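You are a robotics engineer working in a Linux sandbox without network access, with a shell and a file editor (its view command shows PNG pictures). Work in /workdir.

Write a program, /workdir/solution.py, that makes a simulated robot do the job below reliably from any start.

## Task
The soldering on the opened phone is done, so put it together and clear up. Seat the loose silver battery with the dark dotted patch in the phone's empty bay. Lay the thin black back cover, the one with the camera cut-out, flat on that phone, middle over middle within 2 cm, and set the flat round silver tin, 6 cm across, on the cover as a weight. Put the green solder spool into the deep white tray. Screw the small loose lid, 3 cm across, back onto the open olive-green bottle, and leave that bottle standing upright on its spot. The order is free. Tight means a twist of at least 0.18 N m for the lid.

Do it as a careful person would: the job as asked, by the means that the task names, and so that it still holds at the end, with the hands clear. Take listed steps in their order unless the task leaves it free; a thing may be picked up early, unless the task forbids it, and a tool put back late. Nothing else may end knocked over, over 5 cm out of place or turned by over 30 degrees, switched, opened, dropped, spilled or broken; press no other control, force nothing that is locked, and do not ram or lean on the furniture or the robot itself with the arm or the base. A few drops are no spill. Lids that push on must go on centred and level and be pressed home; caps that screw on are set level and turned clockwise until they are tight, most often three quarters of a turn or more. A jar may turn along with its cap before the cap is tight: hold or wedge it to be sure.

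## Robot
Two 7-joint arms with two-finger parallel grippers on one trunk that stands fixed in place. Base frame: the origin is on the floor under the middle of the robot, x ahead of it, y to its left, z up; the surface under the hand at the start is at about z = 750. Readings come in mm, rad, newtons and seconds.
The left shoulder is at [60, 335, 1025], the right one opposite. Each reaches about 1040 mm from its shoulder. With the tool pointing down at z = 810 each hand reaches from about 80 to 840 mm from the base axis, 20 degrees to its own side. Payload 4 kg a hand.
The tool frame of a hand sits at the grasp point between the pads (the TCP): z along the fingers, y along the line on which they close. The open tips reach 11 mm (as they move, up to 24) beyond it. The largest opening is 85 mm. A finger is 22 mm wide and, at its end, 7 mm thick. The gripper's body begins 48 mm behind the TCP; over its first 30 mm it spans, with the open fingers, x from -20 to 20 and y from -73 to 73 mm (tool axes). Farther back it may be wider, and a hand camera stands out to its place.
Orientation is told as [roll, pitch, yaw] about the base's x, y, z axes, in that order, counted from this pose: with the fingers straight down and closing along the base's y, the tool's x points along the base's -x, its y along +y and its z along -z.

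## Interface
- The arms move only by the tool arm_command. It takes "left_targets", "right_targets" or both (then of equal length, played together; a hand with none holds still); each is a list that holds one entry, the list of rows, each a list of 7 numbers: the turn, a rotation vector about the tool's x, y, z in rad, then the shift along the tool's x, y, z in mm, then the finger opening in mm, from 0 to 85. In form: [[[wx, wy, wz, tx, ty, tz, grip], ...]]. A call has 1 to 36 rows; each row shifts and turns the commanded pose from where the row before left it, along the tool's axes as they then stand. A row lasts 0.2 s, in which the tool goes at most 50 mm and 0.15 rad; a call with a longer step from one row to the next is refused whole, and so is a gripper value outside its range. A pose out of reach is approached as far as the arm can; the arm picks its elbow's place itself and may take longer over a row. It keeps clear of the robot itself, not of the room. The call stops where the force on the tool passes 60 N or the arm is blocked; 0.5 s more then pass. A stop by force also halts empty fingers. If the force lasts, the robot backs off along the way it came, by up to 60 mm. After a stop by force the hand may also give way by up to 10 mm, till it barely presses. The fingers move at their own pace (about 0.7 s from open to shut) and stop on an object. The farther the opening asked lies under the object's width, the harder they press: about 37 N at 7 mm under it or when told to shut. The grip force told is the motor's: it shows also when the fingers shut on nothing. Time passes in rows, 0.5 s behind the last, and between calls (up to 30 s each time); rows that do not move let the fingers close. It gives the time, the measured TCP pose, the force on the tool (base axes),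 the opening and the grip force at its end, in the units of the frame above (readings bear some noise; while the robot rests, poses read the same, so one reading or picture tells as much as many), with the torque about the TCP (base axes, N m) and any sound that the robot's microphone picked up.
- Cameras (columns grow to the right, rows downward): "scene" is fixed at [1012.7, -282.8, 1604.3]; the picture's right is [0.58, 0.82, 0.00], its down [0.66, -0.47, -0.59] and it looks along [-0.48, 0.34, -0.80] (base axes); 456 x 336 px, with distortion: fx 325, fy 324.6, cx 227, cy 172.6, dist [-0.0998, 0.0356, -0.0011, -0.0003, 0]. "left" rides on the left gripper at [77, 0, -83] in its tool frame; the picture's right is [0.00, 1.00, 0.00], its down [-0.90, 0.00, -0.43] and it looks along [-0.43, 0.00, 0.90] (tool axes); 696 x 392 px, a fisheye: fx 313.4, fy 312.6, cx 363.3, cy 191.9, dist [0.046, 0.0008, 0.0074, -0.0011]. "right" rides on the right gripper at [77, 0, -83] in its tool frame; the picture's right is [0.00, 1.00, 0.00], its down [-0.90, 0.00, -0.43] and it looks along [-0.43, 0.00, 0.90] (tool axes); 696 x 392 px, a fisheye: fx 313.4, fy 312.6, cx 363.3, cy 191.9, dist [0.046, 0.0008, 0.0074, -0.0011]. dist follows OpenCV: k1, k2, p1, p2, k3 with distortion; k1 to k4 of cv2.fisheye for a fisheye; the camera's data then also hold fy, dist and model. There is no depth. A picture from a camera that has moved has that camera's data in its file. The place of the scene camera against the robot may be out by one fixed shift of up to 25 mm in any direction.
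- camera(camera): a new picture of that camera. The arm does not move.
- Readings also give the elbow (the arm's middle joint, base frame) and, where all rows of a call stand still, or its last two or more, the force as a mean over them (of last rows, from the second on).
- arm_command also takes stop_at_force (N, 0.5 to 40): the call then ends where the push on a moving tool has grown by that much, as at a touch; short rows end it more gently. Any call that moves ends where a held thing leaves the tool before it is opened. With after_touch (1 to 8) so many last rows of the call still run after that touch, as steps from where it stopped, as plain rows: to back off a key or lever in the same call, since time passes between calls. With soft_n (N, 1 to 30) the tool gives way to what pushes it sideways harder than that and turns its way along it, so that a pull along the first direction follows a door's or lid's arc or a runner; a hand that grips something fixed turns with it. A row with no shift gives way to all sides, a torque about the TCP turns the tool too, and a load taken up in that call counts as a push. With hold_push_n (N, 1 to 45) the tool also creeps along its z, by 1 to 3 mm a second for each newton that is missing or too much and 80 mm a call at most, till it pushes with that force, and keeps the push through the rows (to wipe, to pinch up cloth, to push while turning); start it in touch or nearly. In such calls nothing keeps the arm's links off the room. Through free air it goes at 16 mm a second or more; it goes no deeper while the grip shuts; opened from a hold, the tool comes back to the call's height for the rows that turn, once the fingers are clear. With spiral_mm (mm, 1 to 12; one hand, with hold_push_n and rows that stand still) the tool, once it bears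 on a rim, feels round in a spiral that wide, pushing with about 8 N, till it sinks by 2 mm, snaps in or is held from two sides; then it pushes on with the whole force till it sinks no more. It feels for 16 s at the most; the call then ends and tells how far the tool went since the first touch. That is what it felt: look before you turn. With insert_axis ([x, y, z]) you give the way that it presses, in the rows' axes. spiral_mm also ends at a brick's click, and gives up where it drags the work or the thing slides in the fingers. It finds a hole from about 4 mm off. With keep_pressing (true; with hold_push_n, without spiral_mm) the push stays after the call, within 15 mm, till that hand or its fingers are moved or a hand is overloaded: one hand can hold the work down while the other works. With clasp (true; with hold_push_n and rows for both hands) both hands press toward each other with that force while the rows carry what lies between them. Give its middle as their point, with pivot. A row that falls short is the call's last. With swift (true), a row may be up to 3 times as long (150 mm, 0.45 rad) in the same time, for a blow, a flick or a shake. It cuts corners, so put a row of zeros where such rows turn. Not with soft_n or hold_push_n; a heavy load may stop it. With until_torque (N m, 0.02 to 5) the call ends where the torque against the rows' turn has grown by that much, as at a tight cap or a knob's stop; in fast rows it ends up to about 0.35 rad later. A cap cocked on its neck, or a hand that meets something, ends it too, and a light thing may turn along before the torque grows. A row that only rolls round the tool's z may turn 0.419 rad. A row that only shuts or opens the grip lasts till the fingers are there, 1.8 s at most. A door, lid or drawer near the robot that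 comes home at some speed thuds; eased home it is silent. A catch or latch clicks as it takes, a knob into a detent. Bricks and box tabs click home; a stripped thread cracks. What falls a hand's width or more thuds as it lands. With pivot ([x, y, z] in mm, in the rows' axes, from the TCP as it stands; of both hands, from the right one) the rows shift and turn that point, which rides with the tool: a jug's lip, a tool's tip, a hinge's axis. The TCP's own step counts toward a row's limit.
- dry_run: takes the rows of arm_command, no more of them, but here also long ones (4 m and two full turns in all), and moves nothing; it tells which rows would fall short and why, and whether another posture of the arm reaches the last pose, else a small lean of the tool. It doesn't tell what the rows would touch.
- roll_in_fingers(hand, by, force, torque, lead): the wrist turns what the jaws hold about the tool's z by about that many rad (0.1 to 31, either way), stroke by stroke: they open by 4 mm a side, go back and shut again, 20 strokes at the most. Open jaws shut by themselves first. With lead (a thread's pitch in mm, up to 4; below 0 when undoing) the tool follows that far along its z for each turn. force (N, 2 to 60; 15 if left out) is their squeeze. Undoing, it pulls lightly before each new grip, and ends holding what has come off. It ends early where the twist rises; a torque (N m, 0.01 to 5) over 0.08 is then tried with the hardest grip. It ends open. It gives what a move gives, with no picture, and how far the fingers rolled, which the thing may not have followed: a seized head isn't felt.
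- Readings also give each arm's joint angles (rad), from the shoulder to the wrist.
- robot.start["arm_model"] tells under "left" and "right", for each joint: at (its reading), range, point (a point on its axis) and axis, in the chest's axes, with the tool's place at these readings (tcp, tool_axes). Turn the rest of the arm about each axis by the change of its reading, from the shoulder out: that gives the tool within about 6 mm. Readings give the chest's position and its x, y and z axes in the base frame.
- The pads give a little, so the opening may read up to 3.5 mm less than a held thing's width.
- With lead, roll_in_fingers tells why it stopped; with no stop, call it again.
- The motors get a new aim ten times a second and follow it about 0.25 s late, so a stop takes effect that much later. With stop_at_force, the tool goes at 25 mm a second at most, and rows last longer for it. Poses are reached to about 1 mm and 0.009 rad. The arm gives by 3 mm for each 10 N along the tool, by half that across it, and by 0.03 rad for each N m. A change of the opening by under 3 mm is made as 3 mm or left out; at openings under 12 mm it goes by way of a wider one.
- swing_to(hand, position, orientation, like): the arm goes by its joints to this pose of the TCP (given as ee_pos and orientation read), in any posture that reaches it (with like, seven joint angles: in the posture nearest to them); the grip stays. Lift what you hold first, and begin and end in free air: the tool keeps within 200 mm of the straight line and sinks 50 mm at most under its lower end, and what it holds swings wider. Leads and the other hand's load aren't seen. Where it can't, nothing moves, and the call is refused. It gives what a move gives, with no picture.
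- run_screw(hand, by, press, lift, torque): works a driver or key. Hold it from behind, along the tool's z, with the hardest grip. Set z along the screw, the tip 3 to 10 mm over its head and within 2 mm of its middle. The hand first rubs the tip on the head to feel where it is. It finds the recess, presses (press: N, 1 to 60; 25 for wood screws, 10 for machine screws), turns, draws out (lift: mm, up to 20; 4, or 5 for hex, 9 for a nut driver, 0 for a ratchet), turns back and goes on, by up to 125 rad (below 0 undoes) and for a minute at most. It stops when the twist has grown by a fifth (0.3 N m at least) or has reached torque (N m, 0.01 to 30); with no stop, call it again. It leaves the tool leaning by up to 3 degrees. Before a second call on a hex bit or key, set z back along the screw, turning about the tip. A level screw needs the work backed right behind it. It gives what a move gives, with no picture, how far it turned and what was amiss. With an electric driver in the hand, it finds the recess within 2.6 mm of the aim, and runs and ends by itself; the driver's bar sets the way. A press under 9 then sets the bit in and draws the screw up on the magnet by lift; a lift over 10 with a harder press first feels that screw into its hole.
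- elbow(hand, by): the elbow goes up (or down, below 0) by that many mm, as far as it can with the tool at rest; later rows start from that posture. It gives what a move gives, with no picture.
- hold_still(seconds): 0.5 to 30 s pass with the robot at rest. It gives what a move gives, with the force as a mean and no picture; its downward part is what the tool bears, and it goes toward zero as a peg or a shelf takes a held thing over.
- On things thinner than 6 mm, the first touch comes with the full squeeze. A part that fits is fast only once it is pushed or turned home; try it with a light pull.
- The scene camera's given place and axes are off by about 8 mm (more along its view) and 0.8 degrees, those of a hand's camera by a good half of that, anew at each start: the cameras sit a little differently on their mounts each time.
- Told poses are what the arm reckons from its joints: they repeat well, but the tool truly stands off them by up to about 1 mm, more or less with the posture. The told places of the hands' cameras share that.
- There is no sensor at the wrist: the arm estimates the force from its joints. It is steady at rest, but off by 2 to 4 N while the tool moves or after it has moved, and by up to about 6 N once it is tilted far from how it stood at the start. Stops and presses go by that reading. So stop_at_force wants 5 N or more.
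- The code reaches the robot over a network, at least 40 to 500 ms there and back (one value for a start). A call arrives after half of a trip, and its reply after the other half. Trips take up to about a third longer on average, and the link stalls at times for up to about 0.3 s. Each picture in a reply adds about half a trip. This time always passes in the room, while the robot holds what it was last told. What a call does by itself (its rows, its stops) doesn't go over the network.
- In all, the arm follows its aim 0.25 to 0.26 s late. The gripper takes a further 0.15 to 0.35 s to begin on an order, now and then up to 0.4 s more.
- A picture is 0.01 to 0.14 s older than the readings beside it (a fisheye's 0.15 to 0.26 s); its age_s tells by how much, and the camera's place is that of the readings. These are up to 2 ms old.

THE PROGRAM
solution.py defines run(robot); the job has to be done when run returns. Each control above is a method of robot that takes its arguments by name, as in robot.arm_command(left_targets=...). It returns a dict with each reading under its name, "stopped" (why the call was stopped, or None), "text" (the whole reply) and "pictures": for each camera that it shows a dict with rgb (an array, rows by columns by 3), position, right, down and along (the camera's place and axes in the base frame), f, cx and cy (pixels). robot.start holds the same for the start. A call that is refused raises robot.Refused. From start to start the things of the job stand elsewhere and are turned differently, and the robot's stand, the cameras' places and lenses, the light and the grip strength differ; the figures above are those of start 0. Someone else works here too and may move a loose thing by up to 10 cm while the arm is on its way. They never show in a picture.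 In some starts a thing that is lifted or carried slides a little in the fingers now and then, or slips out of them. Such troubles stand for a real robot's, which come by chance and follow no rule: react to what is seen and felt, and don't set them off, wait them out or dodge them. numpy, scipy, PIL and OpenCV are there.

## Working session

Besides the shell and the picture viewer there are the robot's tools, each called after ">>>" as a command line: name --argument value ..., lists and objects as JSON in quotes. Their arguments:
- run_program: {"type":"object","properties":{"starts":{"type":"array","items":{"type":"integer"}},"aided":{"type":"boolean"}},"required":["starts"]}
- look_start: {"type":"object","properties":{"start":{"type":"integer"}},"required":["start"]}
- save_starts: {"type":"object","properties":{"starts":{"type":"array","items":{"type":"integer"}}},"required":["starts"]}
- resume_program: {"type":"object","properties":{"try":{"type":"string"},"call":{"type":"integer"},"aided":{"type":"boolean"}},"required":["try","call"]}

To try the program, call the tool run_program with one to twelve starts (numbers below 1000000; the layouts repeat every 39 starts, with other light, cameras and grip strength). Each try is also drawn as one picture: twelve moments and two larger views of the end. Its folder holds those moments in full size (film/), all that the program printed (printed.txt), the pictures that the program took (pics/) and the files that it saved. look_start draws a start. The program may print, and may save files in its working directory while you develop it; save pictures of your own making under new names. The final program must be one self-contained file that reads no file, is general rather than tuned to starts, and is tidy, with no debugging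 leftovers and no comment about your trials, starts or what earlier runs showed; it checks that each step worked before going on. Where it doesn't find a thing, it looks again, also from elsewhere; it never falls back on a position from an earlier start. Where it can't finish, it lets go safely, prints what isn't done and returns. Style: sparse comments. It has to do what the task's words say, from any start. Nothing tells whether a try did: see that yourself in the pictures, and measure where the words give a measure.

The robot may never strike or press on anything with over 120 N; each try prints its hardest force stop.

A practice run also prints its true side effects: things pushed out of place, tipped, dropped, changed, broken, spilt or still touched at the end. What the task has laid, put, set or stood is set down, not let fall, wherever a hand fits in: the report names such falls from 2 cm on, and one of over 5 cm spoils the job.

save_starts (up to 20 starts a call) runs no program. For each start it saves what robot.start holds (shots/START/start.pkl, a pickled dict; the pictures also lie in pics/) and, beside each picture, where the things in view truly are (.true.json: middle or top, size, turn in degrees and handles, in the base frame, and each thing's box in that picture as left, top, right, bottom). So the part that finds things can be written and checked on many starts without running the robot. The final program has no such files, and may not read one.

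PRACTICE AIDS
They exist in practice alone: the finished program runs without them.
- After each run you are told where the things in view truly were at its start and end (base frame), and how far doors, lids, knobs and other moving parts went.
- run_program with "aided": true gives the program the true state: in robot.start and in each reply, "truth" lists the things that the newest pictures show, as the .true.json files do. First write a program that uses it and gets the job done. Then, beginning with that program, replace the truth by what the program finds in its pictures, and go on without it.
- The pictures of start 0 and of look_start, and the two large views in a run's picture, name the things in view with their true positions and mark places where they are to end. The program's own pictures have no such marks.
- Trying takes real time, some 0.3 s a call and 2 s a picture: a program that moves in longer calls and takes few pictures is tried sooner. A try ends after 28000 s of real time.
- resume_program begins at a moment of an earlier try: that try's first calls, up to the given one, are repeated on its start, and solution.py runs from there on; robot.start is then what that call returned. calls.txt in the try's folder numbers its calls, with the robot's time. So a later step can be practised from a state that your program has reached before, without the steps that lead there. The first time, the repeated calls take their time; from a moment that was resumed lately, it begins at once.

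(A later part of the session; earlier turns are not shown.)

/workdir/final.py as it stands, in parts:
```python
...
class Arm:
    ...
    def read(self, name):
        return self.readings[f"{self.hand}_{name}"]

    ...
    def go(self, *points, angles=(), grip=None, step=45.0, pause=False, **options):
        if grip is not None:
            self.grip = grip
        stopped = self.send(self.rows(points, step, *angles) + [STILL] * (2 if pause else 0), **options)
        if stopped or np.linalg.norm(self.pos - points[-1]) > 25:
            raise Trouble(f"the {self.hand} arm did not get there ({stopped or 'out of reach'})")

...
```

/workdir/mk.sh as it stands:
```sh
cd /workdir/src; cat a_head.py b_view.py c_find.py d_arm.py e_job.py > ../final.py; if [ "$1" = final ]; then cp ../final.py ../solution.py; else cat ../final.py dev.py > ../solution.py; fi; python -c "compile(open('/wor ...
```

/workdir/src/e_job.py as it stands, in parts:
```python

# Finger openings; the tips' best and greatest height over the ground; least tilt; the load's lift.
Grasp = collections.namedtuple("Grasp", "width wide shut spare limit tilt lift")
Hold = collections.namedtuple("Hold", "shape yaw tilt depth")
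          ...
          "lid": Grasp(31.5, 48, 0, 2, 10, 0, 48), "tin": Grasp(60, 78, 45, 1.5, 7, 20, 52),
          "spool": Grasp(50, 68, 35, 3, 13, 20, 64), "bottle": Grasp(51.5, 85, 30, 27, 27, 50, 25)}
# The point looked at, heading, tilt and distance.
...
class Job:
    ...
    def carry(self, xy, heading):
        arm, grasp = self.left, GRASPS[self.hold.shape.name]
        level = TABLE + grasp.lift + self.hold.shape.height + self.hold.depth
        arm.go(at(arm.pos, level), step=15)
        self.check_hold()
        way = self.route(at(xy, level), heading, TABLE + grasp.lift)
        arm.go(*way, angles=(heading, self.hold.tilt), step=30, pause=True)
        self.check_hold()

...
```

```bash
cd /workdir && sed -n 371,726p src/e_job.py; cat src/dev.py; cat src/stage.py src/exp.py; cat fin.py
```

```text
        return view, ahead

    def set_down(self, goal, ahead=0.0):
        """Lower the load till it rests, open and draw back; gives the height of the tips at the touch."""
        arm, (shape, _, tilt, depth) = self.left, self.hold
        grasp, heading = GRASPS[shape.name], self.heading_for(goal) if shape.period else arm.heading
        xy = goal.xy - ahead * unit(heading)
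        arm.go(at(xy, min(arm.pos[2], goal.z + depth + 30)), angles=(heading, tilt), step=20)
        level = arm.touch(xy, goal.z + depth, (heading, tilt))
        self.check_hold()
        sure = abs(level - depth - goal.z) < 5
        self.known[shape.name], self.hold = goal._replace(z=level - depth, score=float(sure)), None
        arm.set_grip(min(grasp.width + 8, grasp.wide))
        self.draw_back(grasp.wide)
        return level - tip_depth(grasp.width, tilt)

    def draw_back(self, gap):
        arm = self.left
        arm.go(arm.pos + 14 * UP, arm.pos - 70 * arm.axes[:, 2], step=20)
        arm.go(arm.pos, grip=gap, pause=True)

    def check_place(self, shape, half=14):
        """Where the thing is that the hand has just left; a doubtful height is measured anew."""
        left = self.known[shape.name]
        return left.score and self.confirm(shape, self.snap(), left, half) or self.search(shape, left.xy)

    def probe(self, xy, z, heading):
        """The height of the surface at `xy`, felt with the fingers nearly shut."""
        arm, depth = self.left, tip_depth(20)
        above = at(xy, z + depth + 30)
        arm.go(at(arm.pos, max(arm.pos[2], above[2])), above, angles=(heading, 0.0), grip=20, step=20)
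        return arm.touch(xy, z + depth) - depth

    def make_room(self, thing, distance, heading):
        """Draw a flat thing away from the side on which the ground is higher."""
        sides = [distance * unit(heading + turn) for turn in rad([90, -90])]
        lower = min(sides, key=lambda side: self.probe(thing.xy + side, thing.z, heading))
        self.nudge(thing, thing._replace(xy=thing.xy + 0.4 * lower))

    def nudge(self, thing, goal, rub=0):
        """Press on a flat thing and draw it to `goal`, rubbing it round by `rub` there; gives the height of its top."""
        arm, depth = self.left, tip_depth(20)
        heading = min((thing.yaw, thing.yaw + np.pi), key=lambda h: abs(wrap(h - arm.heading)))
        if apart(arm.pos, thing.xy) > 30 or arm.pos[2] > HIGH:
            self.fly(at(thing.xy, thing.z + 70), heading, 0.0, 20)
        level = self.probe(thing.xy, thing.z, heading) + depth - 4
        arm.go(at(thing.xy, level), at(goal.xy, level), angles=(heading + wrap(goal.yaw - thing.yaw),), step=2,
               stop_at_force=40)
        if rub:
            star = [goal.xy + rub * out * unit(goal.yaw + angle) for angle in rad([0, 90, 180, 270]) for out in (1, 0)]
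            arm.go(*[at(xy, level) for xy in star], step=2.1)
        top = self.probe(goal.xy, goal.z - 2, arm.heading)
        self.draw_back(85)
        return top

    def let_go(self):
        """After trouble: put the load back, free both hands and find what was lost."""
        arm, hold = self.left, self.hold
        with contextlib.suppress(Trouble):
            self.release_bottle()
        if self.holding():
            try:
                home = self.homes[hold.shape.name]
                self.carry(home.xy, self.heading_for(home))
                self.set_down(home)
                return
            except Trouble:
                if self.holding():
                    arm.touch(arm.pos, TABLE + hold.shape.height + hold.depth)
        self.hold = None
        arm.set_grip(min(85, max(arm.gap + 10, GRASPS[hold.shape.name].wide if hold else 0)))
        if arm.pos[2] < HIGH:
            self.draw_back(85)
        if hold:
            self.search(hold.shape, arm.pos[:2])

    # The steps

    def in_tray(self, spool):
        tray = self.where(TRAY)
        return (abs(spread((spool.xy - tray.xy)[None], (0, 0), -tray.yaw)) < (80, 36)).all() and spool.z < tray.z + 6

    def stow_spool(self):
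        tray = self.where(TRAY)
        if self.in_tray(self.where(SPOOL)):
            return
        goal = Find(tray.xy, 0.0, TABLE + 3 + SPOOL.height)
        self.pick(SPOOL, goal)
        for _ in range(3):
            heading = self.heading_for(goal)
            self.carry(goal.xy - 70 * unit(heading), heading)
            view = self.look_past()[0]
            tray = self.confirm(TRAY, view, tray, 120)
            if not tray:
                self.known.pop("tray")
                raise Trouble("the tray is not where it was")
            goal, moved = goal._replace(xy=tray.xy), apart(goal.xy, tray.xy)
            if moved < 15:
                break
        self.carry(goal.xy, heading)
        self.set_down(goal)
        self.check_place(TRAY, 30)
        if not self.in_tray(self.check_place(SPOOL, 25)):
            raise Trouble("the spool does not stand in the tray")

    def inspect_phone(self):
        def pose_for(phone):
            heading = min((phone.yaw, phone.yaw + np.pi), key=lambda h: abs(wrap(h - bearing(phone.xy))))
            return at(phone.xy, phone.z), heading, 0.0

        keep = len(self.shots) <= len(SURVEY)
        phone = self.visit(PHONE, pose_for, 85, keep)[0]
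        return keep and self.confirm(PHONE, self.recalibrate()[-1], phone) or phone

    def lay(self, shape, goal):
        self.pick(shape, goal)
        self.carry_round(goal.xy, self.heading_for(goal))
        return self.set_down(goal, self.look_past()[1])

    def seat_battery(self):
        phone, top = self.inspect_phone(), np.inf
        bay = Find(phone.xy + BAY * unit(phone.yaw), phone.yaw, phone.z)
        if self.rim is None or not aligned(self.where(BATTERY), bay.xy, bay.yaw, 25, 0.3):
            self.rim = np.clip(self.lay(BATTERY, bay._replace(z=phone.z + 4)), phone.z - 1, phone.z + 2)
        for _ in range(5):
            view = self.snap()
            phone = self.confirm(PHONE, view, phone) or self.search(PHONE, phone.xy)
            bay = Find(phone.xy + BAY * unit(phone.yaw), phone.yaw, phone.z)
            battery = self.confirm(BATTERY, view, bay, 30) or self.search(BATTERY, bay.xy)
            if not aligned(battery, bay.xy, bay.yaw, 25, 0.3):
                raise Trouble("the battery is not at the bay")
            if top < self.rim + 1 and aligned(battery, bay.xy, bay.yaw, 2, 0.04):
                return
            top = self.nudge(battery, bay, rub=4)
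        raise Trouble("the battery does not sink into the bay")

    def lay_cover(self):
        phone, cover = self.known["phone"], self.where(COVER)
        goal = Find(phone.xy, phone.yaw, phone.z + COVER.height)
        if not aligned(cover, goal.xy, goal.yaw, 30, 0.5):
            self.lay(COVER, goal)
            cover = self.check_place(COVER, 30)
        for _ in range(3):
            if aligned(cover, goal.xy, goal.yaw, 8, 0.12):
                return
            if not aligned(cover, goal.xy, goal.yaw, 30, 0.5):
                break
            self.nudge(cover, goal)
            cover = self.check_place(COVER, 30)
        raise Trouble("the cover is not squarely on the phone")

    def weigh_cover(self):
        self.lay_cover()
        phone, cover = self.known["phone"], self.known["cover"]
        goal = Find(cover.xy, 0.0, cover.z + TIN.height)
        self.pick(TIN, goal)
        heading = self.heading_for(goal)
        self.carry(goal.xy - 45 * unit(heading), heading)
        cover = self.confirm(COVER, self.look_past()[0], cover, 30)
        if not cover or not aligned(cover, phone.xy, phone.yaw, 12, 0.2):
            self.known.pop("cover")
            raise Trouble("the cover has shifted")
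        self.carry(goal.xy, heading)
        self.set_down(goal)
        if apart(self.check_place(TIN).xy, goal.xy) > 14:
            raise Trouble("the tin is not on the cover")

    def work_spot(self):
        """The plainest patch of the table that both hands reach well."""
        untidy = untidiness(self.look_round(np.array([630, 220])), 45)
        places = grid((630, 220), (170, 140), 2, TABLE).reshape(-1, 3)
        places = places[workable(places)]
        return places[np.argmin(untidy(places) + 0.0001 * np.linalg.norm(places[:, :2] - (640, 210), axis=1)), :2]

    def move_bottle(self, xy):
        goal = Find(xy, 0.0, self.bottle.top)
        self.pick(self.bottle, goal)
        self.carry(xy, self.heading_for(goal))
        self.set_down(goal)
        if apart(self.check_place(self.bottle).xy, xy) > 12:
            raise Trouble("the bottle does not stand where it was set")

    def beside_bottle(self, distance):
        """A place and heading from which the left hand faces the bottle across the right hand's way."""
        xy = self.known["bottle"].xy
        heading = bearing(xy, "right") - np.pi / 2
        return xy - distance * unit(heading), heading

    def over_bottle(self):
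        """The bottle's top as seen from straight above."""
        def pose_for(top):
            xy, heading = self.beside_bottle(55)
            return at(xy, top.z - 20), heading, 0.0

        return self.visit(self.bottle, pose_for, 50)[0]

    def fetch_bottle(self):
        if not (workable(self.where(self.bottle).xy) and workable(self.over_bottle().xy)):
            self.move_bottle(self.work_spot())

    def steady_bottle(self):
        """Take hold of the bottle with the right hand, while the left one watches; gives the bottle's top."""
        left, right, top = self.left, self.right, self.known["bottle"]
        angles = bearing(top.xy, "right"), rad(72)
        axis = frame(*angles)[:, 2]
        point = at(top.xy, TABLE + 52) - 9 * axis
        right.swing(point - 100 * axis + 130 * UP, *angles)
        right.go(point - 70 * axis, angles=angles, grip=85)
        left.go(at(self.beside_bottle(55)[0], left.aim[2]), step=30, pause=True)
        self.close_in(right, point, angles)
        right.set_grip(30)
        top = self.confirm(self.bottle, self.snap(), top)
        if not top or abs(right.gap - GRASPS["bottle"].width) > 4:
            raise Trouble("the right hand did not get hold of the bottle")
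        left.go(at(top.xy, left.aim[2]), angles=(angles[0] + SWEEP,))
        return top

    def release_bottle(self):
        left, right = self.left, self.right
        if right.pos[2] > HIGH + 100:
            return
        if not self.holding():
            left.set_grip(max(left.gap + 4, 50))
        try:
            left.go(at(left.pos, HIGH + 10), step=15)
            left.go(at(self.beside_bottle(150)[0], HIGH + 10))
        finally:
            right.set_grip(85)
            back = right.aim - 75 * right.axes[:, 2]
            right.go(back, back + 130 * UP, step=25)
            self.park_right()

    def turn_lid_over(self):
        """Pass the lid from hand to hand, which turns it over, and set it down where it first lay."""
        left, right, home, grasp = self.left, self.right, self.homes["lid"], GRASPS["lid"]
        self.pick(LID, home)
        across, reach = np.array([0, 1, 0]), tip_depth(grasp.width) - LID.height / 2
        giving, taking = (rad(-90), rad(90) + self.hold.tilt, rad(15)), rad([90, 90, 75])
        left.go(at(left.pos, HIGH), step=20)
        for _ in range(2):
            left.go([600, 200, 1150], angles=giving, step=20, pause=True)
        middle = left.pos - (LID.height / 2 + self.hold.depth) * across
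        right.set_grip(grasp.wide)
        try:
            right.swing(middle - 100 * across, *taking, like=[0.2, 0.8, -0.1, 1.4, -1.7, 1.3, 0.85])
            self.check_hold()
            right.go(middle - reach * across, angles=taking, step=5, pause=True, stop_at_force=8)
            right.set_grip(grasp.shut)
            if abs(right.gap - grasp.width) > 3.5:
                right.set_grip(grasp.wide)
                raise Trouble("the right hand did not get hold of the lid")
            left.set_grip(grasp.wide)
            self.hold, self.known["lid"], self.lid_misfits = None, home, False
        finally:
            left.go(left.aim + 150 * across, angles=giving, step=20)
            right.swing(at(home.xy, HIGH + 40), bearing(home.xy, "right"), 0.0)
            if abs(right.gap - grasp.width) < 3.5:
                right.go(at(home.xy, home.z + 45), step=20)
                right.touch(home.xy, home.z + reach - LID.height / 2)
                right.set_grip(grasp.wide)
                right.go(at(home.xy, HIGH + 40), step=25)
            self.park_right()
            left.go(at(left.pos, HIGH + 60), angles=(0.0, 0.0), step=20)

    def start_lid(self):
        """With the right hand on the bottle, set the lid down onto the start of the thread."""
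        arm, bottle, home = self.left, self.known["bottle"], self.homes.get("lid")
        # A lid that has slipped may lie aslant: lay it on level ground first.
        if home and apart(self.where(LID).xy, home.xy) > 12:
            self.lay(LID, home)
            self.check_place(LID)
        self.pick(LID, bottle)
        xy, heading = self.beside_bottle(150)
        self.carry_round(bottle.xy - 130 * unit(bearing(bottle.xy)), heading)
        arm.go(at(arm.aim, HIGH - 30), at(xy, HIGH), step=30)
        mouth = self.steady_bottle()
        rim = mouth.z + LID.height + self.hold.depth
        for shift in ((0, 0), (3, 0), (-3, 0), (0, 3), (0, -3)):
            arm.go(at(mouth.xy + shift, rim + 12), step=20)
            self.check_hold()
            sunk = max(arm.touch(mouth.xy + shift, rim - 3) - 2.5, rim - 3.3)
            for feel in ({}, {"spiral_mm": 5}):
                if not feel or arm.pos[2] > sunk:
                    arm.send([STILL] * 5, hold_push_n=10, **feel)
            self.check_hold()
            if arm.pos[2] < sunk or arm.send(arm.rows([arm.pos + 14 * UP], 2.0), stop_at_force=10) and self.holding():
                self.hold, self.bottle, self.turned = None, CAPPED, 0.0
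                self.known["bottle"] = mouth._replace(z=mouth.z + 3.5)
                return
        self.lid_misfits = True
        raise Trouble("the lid does not find the thread")

    def close_bottle(self):
        arm = self.left
        if self.lid_misfits:
            self.turn_lid_over()
        self.fetch_bottle()
        if self.bottle is BOTTLE:
            self.start_lid()
        else:
            xy, heading = self.beside_bottle(150)
            self.fly(at(xy, HIGH), heading, 0.0, 46)
            self.steady_bottle()
        top = self.known["bottle"]
        for _ in range(9):
            if arm.gap > 40:
                arm.go(at(top.xy, top.z + 15), angles=(bearing(top.xy, "right") + SWEEP, 0.0), grip=46, step=10)
            stopped = arm.call("roll_in_fingers", hand="left", by=2 * SWEEP, force=20, torque=0.3, lead=3) or ""
            self.turned += arm.readings["fingers rolled"]
            stuck = "torque asked for" in stopped and arm.readings["fingers rolled"] < 0.2
            if arm.gap < 25 or (stuck and self.turned < 2.5):
                break
            if stuck:
                self.release_bottle()
                return
        raise Trouble("the lid does not come tight")

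    def return_bottle(self):
        home = self.homes.get("bottle")
        if home and apart(self.where(self.bottle).xy, home.xy) > 12:
            self.move_bottle(home.xy)

    def attempt(self, step):
        patience = 12
        while patience > 0:
            try:
                step()
                return True
            except (Trouble, self.robot.Refused) as trouble:
                print(f"{step.__name__}: {trouble}")
                patience -= 5 if isinstance(trouble, Missing) else 1
                with contextlib.suppress(Trouble, self.robot.Refused):
                    self.let_go()
        return False

    def chain(self, *steps):
        """Do steps that build on each other; gives what is left undone."""
        for index, (step, _) in enumerate(steps):
            if not self.attempt(step):
                return [aim for _, aim in steps[index:]]
        return []


def run(robot):
    job = Job(robot)
    if not job.attempt(job.prepare):
        print("Nothing is done: the table could not be surveyed.")
        return
    undone = job.chain((job.stow_spool, "spool into the tray"))
    undone += job.chain((job.seat_battery, "battery into its bay"), (job.lay_cover, "cover onto the phone"),
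                        (job.weigh_cover, "tin onto the cover"))
    undone += job.chain((job.close_bottle, "lid tight on the bottle"))
    undone += job.chain((job.return_bottle, "bottle back on its spot"))
    with contextlib.suppress(Trouble, robot.Refused):
        job.left.go(at(job.left.pos, HIGH + 30))
    print("Not done: " + "; ".join(undone) if undone else "All done.")


import pickle as _pk, traceback as _tb, sys as _sys
_real_run = run
_NAMES={'battery':'phone battery','phone':'opened phone','cover':'back cover','lid':'lid','tin':'alcohol pad tin','spool':'solder spool','bottle':'flux bottle','tray':'white tray'}
_TRACE=[]
def _note(*a): _TRACE.append(' '.join(str(x) for x in a))
class Spy:
    def __init__(s,rb): s.rb=rb; s.start=rb.start; s.Refused=rb.Refused; s.log=[('start',{},rb.start)]; s.truth={}; s.t=0; s.upd(rb.start)
    def upd(s,r):
        s.t=r.get('t',s.t)
        for t in r.get('truth',[]):
            if not (t['name']=='lid' and t['centre'][0]>900): s.truth[t['name']]=t
    def __getattr__(s,n):
        f=getattr(s.rb,n)
        def g(**k):
            r=f(**k); s.log.append((n,k,r)); s.upd(r)
            fr=_sys._getframe(1); names=[]
            while fr:
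                if fr.f_code.co_name not in('call','send','g','attempt','chain','run','<module>','_run_code','_run_module_as_main'): names.append(fr.f_code.co_name)
                fr=fr.f_back
                if len(names)>3: break
            if n=='camera': _note(len(s.log)-1,'  pic',names[1:3])
            else:
                h=k.get('hand') or ('left' if 'left_targets' in k else 'right')
                _note(len(s.log)-1,'t%.0f'%s.t,h[0],'<'.join(names[:3]),r[h+'_ee_pos'],'F',r[h+'_wrist_force'],'g',r[h+'_finger_gap'],'q',np.round(r[h+'_joint angles'],1).tolist() if n!='arm_command' else '',(r['stopped'] or '')[:70],r.get('fingers rolled',''),r.get('strokes',''),*['SOUND '+str(b) for a,b in r.items() if 'sound' in a or 'heard' in a or 'micro' in a])
            return r
        return g
_SPY=[None]
_locate=locate
_settle=settle
def settle(shape,views,f): return _rep(shape,views,_settle(shape,views,f),'SET')
def locate(shape,views,*a,**k): return _rep(shape,views,_locate(shape,views,*a,**k),'LOC')
def _rep(shape,views,f,tag):
    t=_SPY[0].truth.get(_NAMES[shape.name]); e=''
    if t: c=t.get('top',t.get('centre')); e='err %s %.1f ztrue %s tilt %s'%(np.round(f.xy-c[:2],1),np.degrees(wrap(f.yaw-rad(t.get('yaw',0)))) if shape.period else 0,t.get('foot_top_z'),t.get('tilt'))
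    _note('     '+tag,shape.name,len(views),'%.2f'%f.score,np.round(f.xy,1),'%.1f z%.1f'%(np.degrees(f.yaw),f.z),np.round(np.degrees(f.lean)) if f.lean.any() else '',e,'LOW' if f.score<shape.enough+.05 else '')
    return f
_Job=Job
class Job(_Job):
    def __init__(s,rb): super().__init__(rb); _SPY.append(s)
    def attempt(s,step): _note('=====',step.__name__); return super().attempt(step)
    def let_go(s): _note('!!!!! let_go',_sys.exc_info()[1]); return super().let_go()
def run(robot):
    rb=_SPY[0]=Spy(robot)
    try: _real_run(rb)
    except Exception: _tb.print_exc()
    print('t',rb.t)
    _pk.dump(rb.log,open('log.pkl','wb')); open('trace.txt','w').write('\n'.join(_TRACE))
    j=_SPY[-1]; _pk.dump((j.mount,j.white),open('cal.pkl','wb'))

import random
class Stage(Job):
    todo={}
    def carry(s,xy,heading):
        name=s.hold.shape.name; arm=s.left
        if s.todo.get(name) and apart(arm.pos,xy)>60:
            share=s.todo[name].pop(0)
            bottom=TABLE+GRASPS[name].lift; level=bottom+s.hold.shape.height+s.hold.depth
            arm.go(at(arm.pos,level),step=15); s.check_hold()
            rows=arm.rows(s.route(at(xy,level),heading,bottom),getattr(GRASPS[name],'pace',30),heading,s.hold.tilt)
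            k=max(0,int(share*len(rows))-2); g=min(85,GRASPS[name].width+(5 if name=='bottle' else 8))
            part=[[float(v) for v in r]+[float(arm.grip if i<k else g)] for i,r in enumerate(rows[:min(k+4,36)])]
            arm.call('arm_command',left_targets=[part]); arm.aim,arm.axes=arm.measured(); arm.grip=0 ; arm.set_grip(max(0,GRASPS[name].width-12) if name!='bottle' else 85)
            t=_SPY[0].truth.get(_NAMES[name]); print('staged drop',name,round(share,2),t['centre'],t.get('yaw'),'tilt',t.get('tilt'))
            raise Trouble('staged')
        return super().carry(xy,heading)
def _real_run(robot):
    rnd=random.Random(int(robot.start['left_ee_pos'][0]*10))
    job=Stage(robot); job.attempt(job.prepare)
    home=job.where(BOTTLE).xy; spot=job.work_spot()
    for i in range(6):
        job.todo={'bottle':[rnd.uniform(.3,.8)]}
        try: job.move_bottle(max((home,spot),key=lambda p:apart(p,job.where(BOTTLE).xy)))
        except Trouble:
            if _SPY[0].truth['flux bottle']['tilt']>30: break
            try: job.let_go()
            except Trouble: break
import pickle,glob,sys,numpy as np
for d in sys.argv[1:]:
    try: L=pickle.load(open(d+'/log.pkl','rb'))
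    except Exception: continue
    T={}; snap=[]
    for i,(n,k,r) in enumerate(L):
        for t in r.get('truth',[]):
            if t['name']=='lid' and t['centre'][2]>850: continue
            T[t['name']]={**T.get(t['name'],{}),**t}
        if r.get('heard'): snap.append(r['heard'])
    try:
        p,c,b,t=(T[n] for n in('opened phone','back cover','phone battery','alcohol pad tin'))
        y=np.radians(p['yaw']); R=np.array([[np.cos(y),np.sin(y)],[-np.sin(y),np.cos(y)]])
        rel=lambda o:np.round(R@(np.array(o['centre'][:2])-p['centre'][:2]),1).tolist()
        print(d[5:],snap,'cover',rel(c),c['yaw']-p['yaw'],c['foot_top_z'],'batt',rel(b),b['yaw']-p['yaw'],b['foot_top_z'],b['tilt'],'phone',p['foot_top_z'],'tin',rel(t),t['foot_top_z'])
    except KeyError as e: print(d,'missing',e)
```

```bash
cd /workdir && cp -r src src_036 && python - <<'E'
import re
p='src/e_job.py'; s=open(p).read()
s=s.replace('''# Finger openings; the tips' best and greatest height over the ground; least tilt; the load's lift.
Grasp = collections.namedtuple("Grasp", "width wide shut spare limit tilt lift")''','''# Finger openings; the tips' best and greatest height over the ground; least tilt; the load's lift and step a row.
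Grasp = collections.namedtuple("Grasp", "width wide shut spare limit tilt lift pace", defaults=[30])''')
s=s.replace('"bottle": Grasp(51.5, 85, 30, 27, 27, 50, 25)}','"bottle": Grasp(51.5, 85, 30, 27, 27, 50, 38, 14)}')
s=s.replace("arm.go(*way, angles=(heading, self.hold.tilt), step=30, pause=True)","arm.go(*way, angles=(heading, self.hold.tilt), step=grasp.pace, pause=True)")
open(p,'w').write(s)
E
sh mk.sh; diff src_036/e_job.py src/e_job.py
```

```text
1280 ../final.py
3,4c3,4
< # Finger openings; the tips' best and greatest height over the ground; least tilt; the load's lift.
< Grasp = collections.namedtuple("Grasp", "width wide shut spare limit tilt lift")
---
> # Finger openings; the tips' best and greatest height over the ground; least tilt; the load's lift and step a row.
> Grasp = collections.namedtuple("Grasp", "width wide shut spare limit tilt lift pace", defaults=[30])
8c8
<           "spool": Grasp(50, 68, 35, 3, 13, 20, 64), "bottle": Grasp(51.5, 85, 30, 27, 27, 50, 25)}
---
>           "spool": Grasp(50, 68, 35, 3, 13, 20, 64), "bottle": Grasp(51.5, 85, 30, 27, 27, 50, 38, 14)}
349c349
<         arm.go(*way, angles=(heading, self.hold.tilt), step=30, pause=True)
---
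>         arm.go(*way, angles=(heading, self.hold.tilt), step=grasp.pace, pause=True)
```

>>> run_program --starts '[101,102,103,104,106,108,109,110,111,112,113,114]' --aided true

```text
start 101: the program ran to its end; ended at 401 s after 193 calls; force stops 0; side effects: none; picture: runs/037_start101/film.png
truly, at the start (base frame, mm): phone battery middle [565.0, 251.0, 754.0], turned -6.0 degrees; phone battery bay top [374.0, -5.0, 755.0], turned -90.0 degrees; back cover middle [500.0, 103.0, 765.0], turned -85.0 degrees; opened phone middle [374.0, 13.0, 756.0], turned -90.0 degrees; alcohol pad tin middle [848.0, 361.0, 757.0], turned 69.0 degrees; solder spool middle [336.0, 277.0, 765.0], turned 17.0 degrees; white tray top [738.0, -87.0, 753.0], turned -64.0 degrees; flux bottle middle [854.0, 138.0, 791.0], turned 12.0 degrees; lamp head middle [421.0, -230.0, 1115.0], turned to -0.0 degrees (shut 0.0, open 50.0); crumpled tissue middle [504.0, -72.0, 763.0]; opening pick middle [451.0, -54.0, 753.0], turned -123.0 degrees; silicone repair mat middle [457.0, -27.0, 753.0], turned -90.0 degrees; tweezers middle [420.0, -128.0, 755.0], turned -130.0 degrees; tweezers leg middle [428.0, -125.0, 755.0], turned to -0.0 degrees (shut 0.0, open 4.0); precision screwdriver middle [409.0, -133.0, 762.0], turned 15.0 degrees; gooseneck lamp middle [461.0, -281.0, 947.0], turned -90.0 degrees
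truly, at the end (base frame, mm): phone battery bay top [374.0, -4.0, 755.0], turned -90.0 degrees; back cover middle [374.0, 15.0, 762.0], turned -88.0 degrees; opened phone middle [374.0, 15.0, 756.0], turned -90.0 degrees; alcohol pad tin middle [372.0, 14.0, 770.0], turned 21.0 degrees; solder spool middle [740.0, -85.0, 767.0], turned 157.0 degrees; white tray top [738.0, -87.0, 753.0], turned -64.0 degrees; flux bottle middle [857.0, 139.0, 791.0], turned 42.0 degrees; lid middle [857.0, 139.0, 831.0], turned 149.0 degrees; lid middle [950.0, 150.0, 860.0], turned -90.0 degrees; cleaning sponge middle [750.0, 250.0, 761.0]; alcohol bottle middle [950.0, 150.0, 806.0], turned -90.0 degrees; needle cap middle [961.0, 297.0, 798.0], turned -90.0 degrees; small plastic cup middle [950.0, 50.0, 770.0], turned -90.0 degrees; needle bottle middle [950.0, 280.0, 774.0], turned -90.0 degrees; desolder wick reel middle [593.0, 100.0, 766.0], turned -80.0 degrees; board holder middle [565.0, 124.0, 764.0], turned -90.0 degrees
truly, parts that move: lamp head turns from 0 (shut) to 50 (open) degrees: -0 at the start, -0 to -0 on the way, -0 at the end; tweezers leg turns from 0 (shut) to 4 (open) degrees: -0 at the start, -0 to -0 on the way, -0 at the end; mouse wheel turns from 0 (shut) to 360 (open) degrees: -0 at the start, -0 to -0 on the way, -0 at the end; secondary mouse button turns from 0 (shut) to 2 (open) degrees: -0 at the start, -0 to -0 on the way, -0 at the end; primary mouse button turns from 0 (shut) to 2 (open) degrees: -0 at the start, -0 to -0 on the way, -0 at the end; holder jaw slides from 0 (shut) to 35 (open) mm: -0 at the start, -0 to -0 on the way, -0 at the end; heating plate switch slides from 0 (shut) to 8 (open) mm: -0 at the start, -0 to -0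 on the way, -0 at the end
All done.
t 401.3

start 102: the program ran to its end; ended at 437 s after 195 calls; force stops 0; side effects: none; picture: runs/037_start102/film.png
truly, at the start (base frame, mm): phone battery middle [662.0, 212.0, 754.0], turned -122.0 degrees; phone battery bay top [474.0, -55.0, 755.0], turned -90.0 degrees; back cover middle [600.0, 53.0, 765.0], turned -85.0 degrees; opened phone middle [474.0, -37.0, 756.0], turned -90.0 degrees; alcohol pad tin middle [870.0, -9.0, 757.0], turned 0.0 degrees; solder spool middle [552.0, 222.0, 765.0], turned 107.0 degrees; white tray top [815.0, -202.0, 753.0], turned -83.0 degrees; flux bottle middle [807.0, 98.0, 791.0], turned -90.0 degrees; lamp head middle [521.0, -280.0, 1115.0], turned to -0.0 degrees (shut 0.0, open 50.0); secondary mouse button middle [505.0, 309.0, 771.0], turned to -0.0 degrees (shut 0.0, open 2.0); primary mouse button middle [506.0, 343.0, 771.0], turned to -0.0 degrees (shut 0.0, open 2.0); computer mouse middle [476.0, 326.0, 771.0], turned -91.0 degrees; mouse pad middle [556.0, 265.0, 751.0], turned -90.0 degrees; job sheet middle [564.0, 340.0, 752.0], its own corners [[505.0, 405.0, 750.0], [485.0, 302.0, 752.0], [622.0, 274.0, 752.0], [643.0, 377.0, 752.0]], 100% lying open; lid middle [460.0, 100.0, 758.0], turned -90.0 degrees; gooseneck lamp middle [561.0, -331.0, 947.0], turned -90.0 degrees
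truly, at the end (base frame, mm): phone battery bay top [474.0, -55.0, 755.0], turned -90.0 degrees; back cover middle [472.0, -35.0, 762.0], turned -89.0 degrees; opened phone middle [474.0, -37.0, 756.0], turned -90.0 degrees; alcohol pad tin middle [473.0, -37.0, 770.0], turned -19.0 degrees; solder spool middle [816.0, -205.0, 767.0], turned 124.0 degrees; white tray top [815.0, -202.0, 753.0], turned -83.0 degrees; flux bottle middle [809.0, 98.0, 791.0], turned -60.0 degrees; lid middle [809.0, 98.0, 831.0], turned 174.0 degrees; desolder wick reel middle [693.0, 50.0, 766.0], turned -80.0 degrees; board holder middle [665.0, 74.0, 764.0], turned -90.0 degrees; holder jaw middle [665.0, 33.0, 767.0], slid to -0.0 (shut 0.0, open 35.0); cleaning sponge middle [850.0, 200.0, 761.0]; rosin pot middle [679.0, -32.0, 758.0], turned -90.0 degrees; lamp head middle [521.0, -280.0, 1115.0], turned to -0.0 degrees (shut 0.0, open 50.0); phone case middle [562.0, 56.0, 758.0], turned -85.0 degrees; cap of the black glue tube middle [686.0, -109.0, 770.0], turned 26.0 degrees
truly, parts that move: lamp head turns from 0 (shut) to 50 (open) degrees: -0 at the start, -0 to -0 on the way, -0 at the end; secondary mouse button turns from 0 (shut) to 2 (open) degrees: -0 at the start, -0 to -0 on the way, -0 at the end; primary mouse button turns from 0 (shut) to 2 (open) degrees: -0 at the start, -0 to -0 on the way, -0 at the end; mouse wheel turns from 0 (shut) to 360 (open) degrees: -0 at the start, -0 to -0 on the way, -0 at the end; tweezers leg turns from 0 (shut) to 4 (open) degrees: -0 at the start, -0 to -0 on the way, -0 at the end; holder jaw slides from 0 (shut) to 35 (open) mm: -0 at the start, -0 to -0 on the way, -0 at the end; heating plate switch slides from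 0 (shut) to 8 (open) mm: -0 at the start, -0 to -0 on the way, -0 at the end
All done.
t 437.2

start 103: the program ran to its end; ended at 383 s after 196 calls; force stops 0; side effects: none; picture: runs/037_start103/film.png
truly, at the start (base frame, mm): phone battery middle [650.0, 230.0, 754.0], turned -90.0 degrees; phone battery bay top [474.0, -55.0, 755.0], turned -90.0 degrees; back cover middle [600.0, 53.0, 765.0], turned -85.0 degrees; opened phone middle [474.0, -37.0, 756.0], turned -90.0 degrees; alcohol pad tin middle [960.0, 291.0, 757.0], turned -167.0 degrees; solder spool middle [537.0, 208.0, 765.0], turned 150.0 degrees; white tray top [807.0, -164.0, 753.0], turned 80.0 degrees; flux bottle middle [762.0, 195.0, 791.0], turned 51.0 degrees; lamp head middle [521.0, -280.0, 1115.0], turned to -0.0 degrees (shut 0.0, open 50.0); gooseneck lamp middle [561.0, -331.0, 947.0], turned -90.0 degrees; precision screwdriver middle [509.0, -183.0, 762.0], turned 15.0 degrees; fan rotor middle [593.0, -258.0, 782.0], turned to 0.0 degrees (shut 0.0, open 360.0); tweezers middle [520.0, -178.0, 755.0], turned -130.0 degrees; tweezers leg middle [528.0, -175.0, 755.0], turned to -0.0 degrees (shut 0.0, open 4.0); screwdriver swivel cap middle [521.0, -244.0, 760.0], turned to -7.6 degrees (shut 0.0, open 360.0); small cooling fan middle [601.0, -257.0, 770.0], turned -91.0 degrees
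truly, at the end (base frame, mm): phone battery bay top [474.0, -55.0, 755.0], turned -90.0 degrees; back cover middle [474.0, -37.0, 762.0], turned -90.0 degrees; opened phone middle [474.0, -37.0, 756.0], turned -90.0 degrees; alcohol pad tin middle [473.0, -38.0, 770.0], turned 153.0 degrees; solder spool middle [805.0, -164.0, 767.0], turned 162.0 degrees; white tray top [807.0, -164.0, 753.0], turned 80.0 degrees; flux bottle middle [763.0, 194.0, 791.0], turned 91.0 degrees; lid middle [763.0, 194.0, 831.0], turned -169.0 degrees; board holder middle [665.0, 74.0, 764.0], turned -90.0 degrees; cleaning sponge middle [850.0, 200.0, 761.0]; desolder wick reel middle [693.0, 50.0, 766.0], turned -80.0 degrees; mouse pad middle [556.0, 265.0, 751.0], turned -90.0 degrees; holder jaw middle [665.0, 33.0, 767.0], slid to -0.0 (shut 0.0, open 35.0); lamp head middle [521.0, -280.0, 1115.0], turned to -0.0 degrees (shut 0.0, open 50.0); job sheet middle [564.0, 340.0, 752.0], its own corners [[505.0, 405.0, 750.0], [485.0, 302.0, 752.0], [622.0, 274.0, 752.0], [643.0, 377.0, 752.0]], 100% lying open; toothbrush middle [855.0, 340.0, 758.0], turned -86.0 degrees
truly, parts that move: lamp head turns from 0 (shut) to 50 (open) degrees: -0 at the start, -0 to -0 on the way, -0 at the end; fan rotor turns from 0 (shut) to 360 (open) degrees: 0 at the start, 0 to 0 on the way, 0 at the end; tweezers leg turns from 0 (shut) to 4 (open) degrees: -0 at the start, -0 to -0 on the way, -0 at the end; screwdriver swivel cap turns from 0 (shut) to 360 (open) degrees: -7.6 at the start, -7.6 to -7.6 on the way, -7.6 at the end; mouse wheel turns from 0 (shut) to 360 (open) degrees: -0 at the start, -0 to -0 on the way, -0 at the end; secondary mouse button turns from 0 (shut) to 2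 (open) degrees: -0 at the start, -0 to -0 on the way, -0 at the end; primary mouse button turns from 0 (shut) to 2 (open) degrees: -0 at the start, -0 to -0 on the way, -0 at the end; holder jaw slides from 0 (shut) to 35 (open) mm: -0 at the start, -0 to -0 on the way, -0 at the end
All done.
t 382.8

start 104: the program ran to its end; ended at 408 s after 196 calls; force stops 0; side effects: none; picture: runs/037_start104/film.png
truly, at the start (base frame, mm): phone battery middle [600.0, 280.0, 754.0], turned -90.0 degrees; phone battery bay top [424.0, -5.0, 755.0], turned -90.0 degrees; back cover middle [550.0, 104.0, 765.0], turned -85.0 degrees; opened phone middle [424.0, 14.0, 756.0], turned -90.0 degrees; alcohol pad tin middle [708.0, 339.0, 757.0], turned 60.0 degrees; solder spool middle [393.0, 268.0, 765.0], turned 105.0 degrees; white tray top [729.0, -133.0, 753.0], turned -90.0 degrees; flux bottle middle [745.0, 26.0, 791.0], turned 60.0 degrees; lamp head middle [471.0, -230.0, 1115.0], turned to -0.0 degrees (shut 0.0, open 50.0); mouse wheel middle [453.0, 376.0, 777.0], turned to -0.0 degrees (shut 0.0, open 360.0); secondary mouse button middle [455.0, 359.0, 771.0], turned to -0.0 degrees (shut 0.0, open 2.0); primary mouse button middle [456.0, 393.0, 771.0], turned to -0.0 degrees (shut 0.0, open 2.0); computer mouse middle [425.0, 377.0, 771.0], turned -91.0 degrees; job sheet middle [514.0, 390.0, 752.0], its own corners [[455.0, 455.0, 750.0], [434.0, 353.0, 752.0], [572.0, 325.0, 752.0], [593.0, 427.0, 752.0]], 100% lying open; mouse pad middle [505.0, 315.0, 751.0], turned -90.0 degrees; precision screwdriver middle [459.0, -133.0, 762.0], turned 15.0 degrees
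truly, at the end (base frame, mm): phone battery bay top [424.0, -5.0, 755.0], turned -90.0 degrees; back cover middle [424.0, 13.0, 762.0], turned -90.0 degrees; opened phone middle [424.0, 13.0, 756.0], turned -90.0 degrees; alcohol pad tin middle [423.0, 14.0, 770.0], turned 18.0 degrees; solder spool middle [726.0, -135.0, 767.0], turned 21.0 degrees; white tray top [729.0, -133.0, 753.0], turned -90.0 degrees; flux bottle middle [745.0, 26.0, 791.0], turned 60.0 degrees; lid middle [745.0, 26.0, 831.0], turned 111.0 degrees; desolder wick reel middle [642.0, 100.0, 766.0], turned -80.0 degrees; rosin pot middle [629.0, 18.0, 758.0], turned -90.0 degrees; board holder middle [615.0, 124.0, 764.0], turned -90.0 degrees; cap of the black glue tube middle [636.0, -59.0, 770.0], turned 26.0 degrees; cleaning sponge middle [800.0, 250.0, 761.0]; white tray middle [729.0, -133.0, 766.0], turned -90.0 degrees; black glue tube middle [637.0, -119.0, 765.0], turned 26.0 degrees; phone case middle [512.0, 106.0, 758.0], turned -85.0 degrees
truly, parts that move: lamp head turns from 0 (shut) to 50 (open) degrees: -0 at the start, -0 to -0 on the way, -0 at the end; mouse wheel turns from 0 (shut) to 360 (open) degrees: -0 at the start, -0 to -0 on the way, -0 at the end; secondary mouse button turns from 0 (shut) to 2 (open) degrees: -0 at the start, -0 to -0 on the way, -0 at the end; primary mouse button turns from 0 (shut) to 2 (open) degrees: -0 at the start, -0 to -0 on the way, -0 at the end; heating plate switch slides from 0 (shut) to 8 (open) mm: -0 at the start, -0 to -0 on the way, -0 at the end; tweezers leg turns from 0 (shut) to 4 (open) degrees: -0 at the start, -0 to -0 on the way, -0 at the end; holder jaw slides from 0 (shut) to 35 (open) mm: -0 at the start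, -0 to -0 on the way, -0 at the end; fan rotor turns from 0 (shut) to 360 (open) degrees: 0 at the start, 0 to 0 on the way, 0 at the end
All done.
t 407.8

start 106: the program ran to its end; ended at 366 s after 194 calls; force stops 0; side effects: none; picture: runs/037_start106/film.png
truly, at the start (base frame, mm): phone battery middle [600.0, 218.0, 754.0], turned 93.0 degrees; phone battery bay top [424.0, -55.0, 755.0], turned -90.0 degrees; back cover middle [550.0, 53.0, 765.0], turned -85.0 degrees; opened phone middle [424.0, -37.0, 756.0], turned -90.0 degrees; alcohol pad tin middle [699.0, 284.0, 757.0], turned 9.0 degrees; solder spool middle [496.0, 245.0, 765.0], turned -85.0 degrees; white tray top [729.0, -183.0, 753.0], turned -90.0 degrees; flux bottle middle [768.0, 27.0, 791.0], turned 152.0 degrees; lamp head middle [471.0, -280.0, 1115.0], turned to -0.0 degrees (shut 0.0, open 50.0); mouse wheel middle [454.0, 326.0, 777.0], turned to -0.0 degrees (shut 0.0, open 360.0); primary mouse button middle [456.0, 343.0, 771.0], turned to -0.0 degrees (shut 0.0, open 2.0); secondary mouse button middle [455.0, 309.0, 771.0], turned to -0.0 degrees (shut 0.0, open 2.0); job sheet middle [514.0, 340.0, 752.0], its own corners [[455.0, 405.0, 750.0], [435.0, 302.0, 752.0], [572.0, 274.0, 752.0], [593.0, 377.0, 752.0]], 100% lying open; computer mouse middle [426.0, 326.0, 771.0], turned -91.0 degrees; gooseneck lamp middle [511.0, -331.0, 947.0], turned -90.0 degrees; mouse pad middle [506.0, 265.0, 751.0], turned -90.0 degrees
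truly, at the end (base frame, mm): phone battery bay top [425.0, -56.0, 755.0], turned -90.0 degrees; back cover middle [425.0, -38.0, 762.0], turned -90.0 degrees; opened phone middle [425.0, -38.0, 756.0], turned -90.0 degrees; alcohol pad tin middle [426.0, -36.0, 770.0], turned -32.0 degrees; solder spool middle [727.0, -182.0, 767.0], turned -151.0 degrees; white tray top [729.0, -183.0, 753.0], turned -90.0 degrees; flux bottle middle [770.0, 28.0, 791.0], turned 152.0 degrees; lid middle [770.0, 28.0, 831.0], turned 109.0 degrees; desolder wick reel middle [643.0, 50.0, 766.0], turned -80.0 degrees; board holder middle [615.0, 74.0, 764.0], turned -90.0 degrees; rosin pot middle [629.0, -32.0, 758.0], turned -90.0 degrees; sim card middle [618.0, -4.0, 753.0], turned -98.0 degrees; cleaning sponge middle [800.0, 200.0, 761.0]; cap of the black glue tube middle [636.0, -109.0, 770.0], turned 26.0 degrees; phone case middle [512.0, 56.0, 758.0], turned -85.0 degrees; sim card holder middle [498.0, 65.0, 755.0], turned -85.0 degrees
truly, parts that move: lamp head turns from 0 (shut) to 50 (open) degrees: -0 at the start, -0 to -0 on the way, -0 at the end; mouse wheel turns from 0 (shut) to 360 (open) degrees: -0 at the start, -0 to -0 on the way, -0 at the end; primary mouse button turns from 0 (shut) to 2 (open) degrees: -0 at the start, -0 to -0 on the way, -0 at the end; secondary mouse button turns from 0 (shut) to 2 (open) degrees: -0 at the start, -0 to -0 on the way, -0 at the end; heating plate switch slides from 0 (shut) to 8 (open) mm: -0 at the start, -0 to -0 on the way, -0 at the end; holder jaw slides from 0 (shut) to 35 (open) mm: -0 at the start, -0 to -0 on the way, -0 at the end; fan rotor turns from 0 (shut) to 360 (open) degrees: 0 at the start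, 0 to 0 on the way, 0 at the end; fan switch slides from 0 (shut) to 6 (open) mm: -0 at the start, -0 to -0 on the way, -0 at the end
All done.
t 365.9

start 108: the program ran to its end; ended at 541 s after 260 calls; force stops 0; side effects: none; picture: runs/037_start108/film.png
truly, at the start (base frame, mm): phone battery middle [624.0, 252.0, 754.0], turned 88.0 degrees; phone battery bay top [424.0, -5.0, 755.0], turned -90.0 degrees; back cover middle [550.0, 103.0, 765.0], turned -85.0 degrees; opened phone middle [424.0, 13.0, 756.0], turned -90.0 degrees; alcohol pad tin middle [870.0, 278.0, 757.0], turned -102.0 degrees; solder spool middle [489.0, 289.0, 765.0], turned -120.0 degrees; white tray top [763.0, -54.0, 753.0], turned -86.0 degrees; flux bottle middle [733.0, 266.0, 791.0], turned -58.0 degrees; lamp head middle [471.0, -230.0, 1115.0], turned to -0.0 degrees (shut 0.0, open 50.0); secondary mouse button middle [455.0, 359.0, 771.0], turned to -0.0 degrees (shut 0.0, open 2.0); primary mouse button middle [456.0, 393.0, 771.0], turned to -0.0 degrees (shut 0.0, open 2.0); computer mouse middle [426.0, 376.0, 771.0], turned -91.0 degrees; opening pick middle [501.0, -54.0, 753.0], turned -123.0 degrees; precision screwdriver middle [459.0, -133.0, 762.0], turned 15.0 degrees; tweezers middle [470.0, -128.0, 755.0], turned -130.0 degrees; tweezers leg middle [478.0, -125.0, 755.0], turned to -0.0 degrees (shut 0.0, open 4.0)
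truly, at the end (base frame, mm): phone battery middle [620.0, 252.0, 754.0], turned 88.0 degrees; phone battery bay top [424.0, -5.0, 755.0], turned -90.0 degrees; back cover middle [550.0, 103.0, 765.0], turned -85.0 degrees; opened phone middle [424.0, 13.0, 756.0], turned -90.0 degrees; alcohol pad tin middle [870.0, 278.0, 757.0], turned -102.0 degrees; solder spool middle [762.0, -60.0, 767.0], turned 167.0 degrees; white tray top [763.0, -54.0, 753.0], turned -86.0 degrees; flux bottle middle [736.0, 264.0, 791.0], turned -64.0 degrees; lid middle [736.0, 264.0, 831.0], turned 40.0 degrees; heating plate switch middle [645.0, 520.0, 773.0], slid to -0.0 (shut 0.0, open 8.0); job sheet middle [514.0, 390.0, 752.0], its own corners [[455.0, 455.0, 750.0], [435.0, 352.0, 752.0], [572.0, 324.0, 752.0], [593.0, 427.0, 752.0]], 100% lying open; mouse pad middle [505.0, 315.0, 751.0], turned -90.0 degrees; toothbrush middle [805.0, 390.0, 758.0], turned -86.0 degrees; mouse wheel middle [453.0, 376.0, 777.0], turned to -0.0 degrees (shut 0.0, open 360.0); primary mouse button middle [456.0, 393.0, 771.0], turned to -0.0 degrees (shut 0.0, open 2.0); secondary mouse button middle [455.0, 359.0, 771.0], turned to -0.0 degrees (shut 0.0, open 2.0)
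truly, parts that move: lamp head turns from 0 (shut) to 50 (open) degrees: -0 at the start, -0 to -0 on the way, -0 at the end; secondary mouse button turns from 0 (shut) to 2 (open) degrees: -0 at the start, -0 to -0 on the way, -0 at the end; primary mouse button turns from 0 (shut) to 2 (open) degrees: -0 at the start, -0 to -0 on the way, -0 at the end; tweezers leg turns from 0 (shut) to 4 (open) degrees: -0 at the start, -0 to -0 on the way, -0 at the end; focus knob turns from -150 (shut) to 150 (open) degrees: -0.7 at the start, -0.7 to -0.7 on the way, -0.7 at the end; mouse wheel turns from 0 (shut) to 360 (open) degrees: -0 at the start, -0 to -0 on the way, -0 at the end; holder jaw slides from 0 (shut) to 35 (open) mm: -0 at the start, -0 to -0 on the way, -0 at the end; heating plate switch slides from 0 (shut) to 8 (open) mm: -0 at the start, -0 to -0 on the way, -0 at the end
seat_battery: the left arm did not get there (stopped in row 4 (left hand): the held thing left the tool; the commanded pose is now the measured one)
seat_battery: the fingers did not get round the battery
seat_battery: the fingers did not get round the battery
seat_battery: it found no way there; nothing moved
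seat_battery: it found no way there; nothing moved
seat_battery: it found no way there; nothing moved
seat_battery: it found no way there; nothing moved
seat_battery: it found no way there; nothing moved
seat_battery: it found no way there; nothing moved
seat_battery: it found no way there; nothing moved
seat_battery: it found no way there; nothing moved
seat_battery: it found no way there; nothing moved
Not done: battery into its bay; cover onto the phone; tin onto the cover
t 541.1

start 109: the program ran to its end; ended at 417 s after 224 calls; force stops 0; side effects: none; picture: runs/037_start109/film.png
truly, at the start (base frame, mm): phone battery middle [572.0, 162.0, 754.0], turned 99.0 degrees; phone battery bay top [374.0, -105.0, 755.0], turned -90.0 degrees; back cover middle [500.0, 3.0, 765.0], turned -85.0 degrees; opened phone middle [374.0, -87.0, 756.0], turned -90.0 degrees; alcohol pad tin middle [824.0, 31.0, 757.0], turned 138.0 degrees; solder spool middle [435.0, 179.0, 765.0], turned 146.0 degrees; white tray top [738.0, -219.0, 753.0], turned -98.0 degrees; flux bottle middle [688.0, 178.0, 791.0], turned -121.0 degrees; lamp head middle [421.0, -330.0, 1115.0], turned to -0.0 degrees (shut 0.0, open 50.0); mouse wheel middle [404.0, 276.0, 777.0], turned to -0.0 degrees (shut 0.0, open 360.0); secondary mouse button middle [405.0, 259.0, 771.0], turned to -0.0 degrees (shut 0.0, open 2.0); primary mouse button middle [406.0, 293.0, 771.0], turned to -0.0 degrees (shut 0.0, open 2.0); mouse pad middle [456.0, 215.0, 751.0], turned -90.0 degrees; job sheet middle [464.0, 290.0, 752.0], its own corners [[405.0, 355.0, 750.0], [385.0, 252.0, 752.0], [522.0, 224.0, 752.0], [543.0, 327.0, 752.0]], 100% lying open; computer mouse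 middle [376.0, 276.0, 771.0], turned -91.0 degrees; gooseneck lamp middle [461.0, -381.0, 947.0], turned -90.0 degrees
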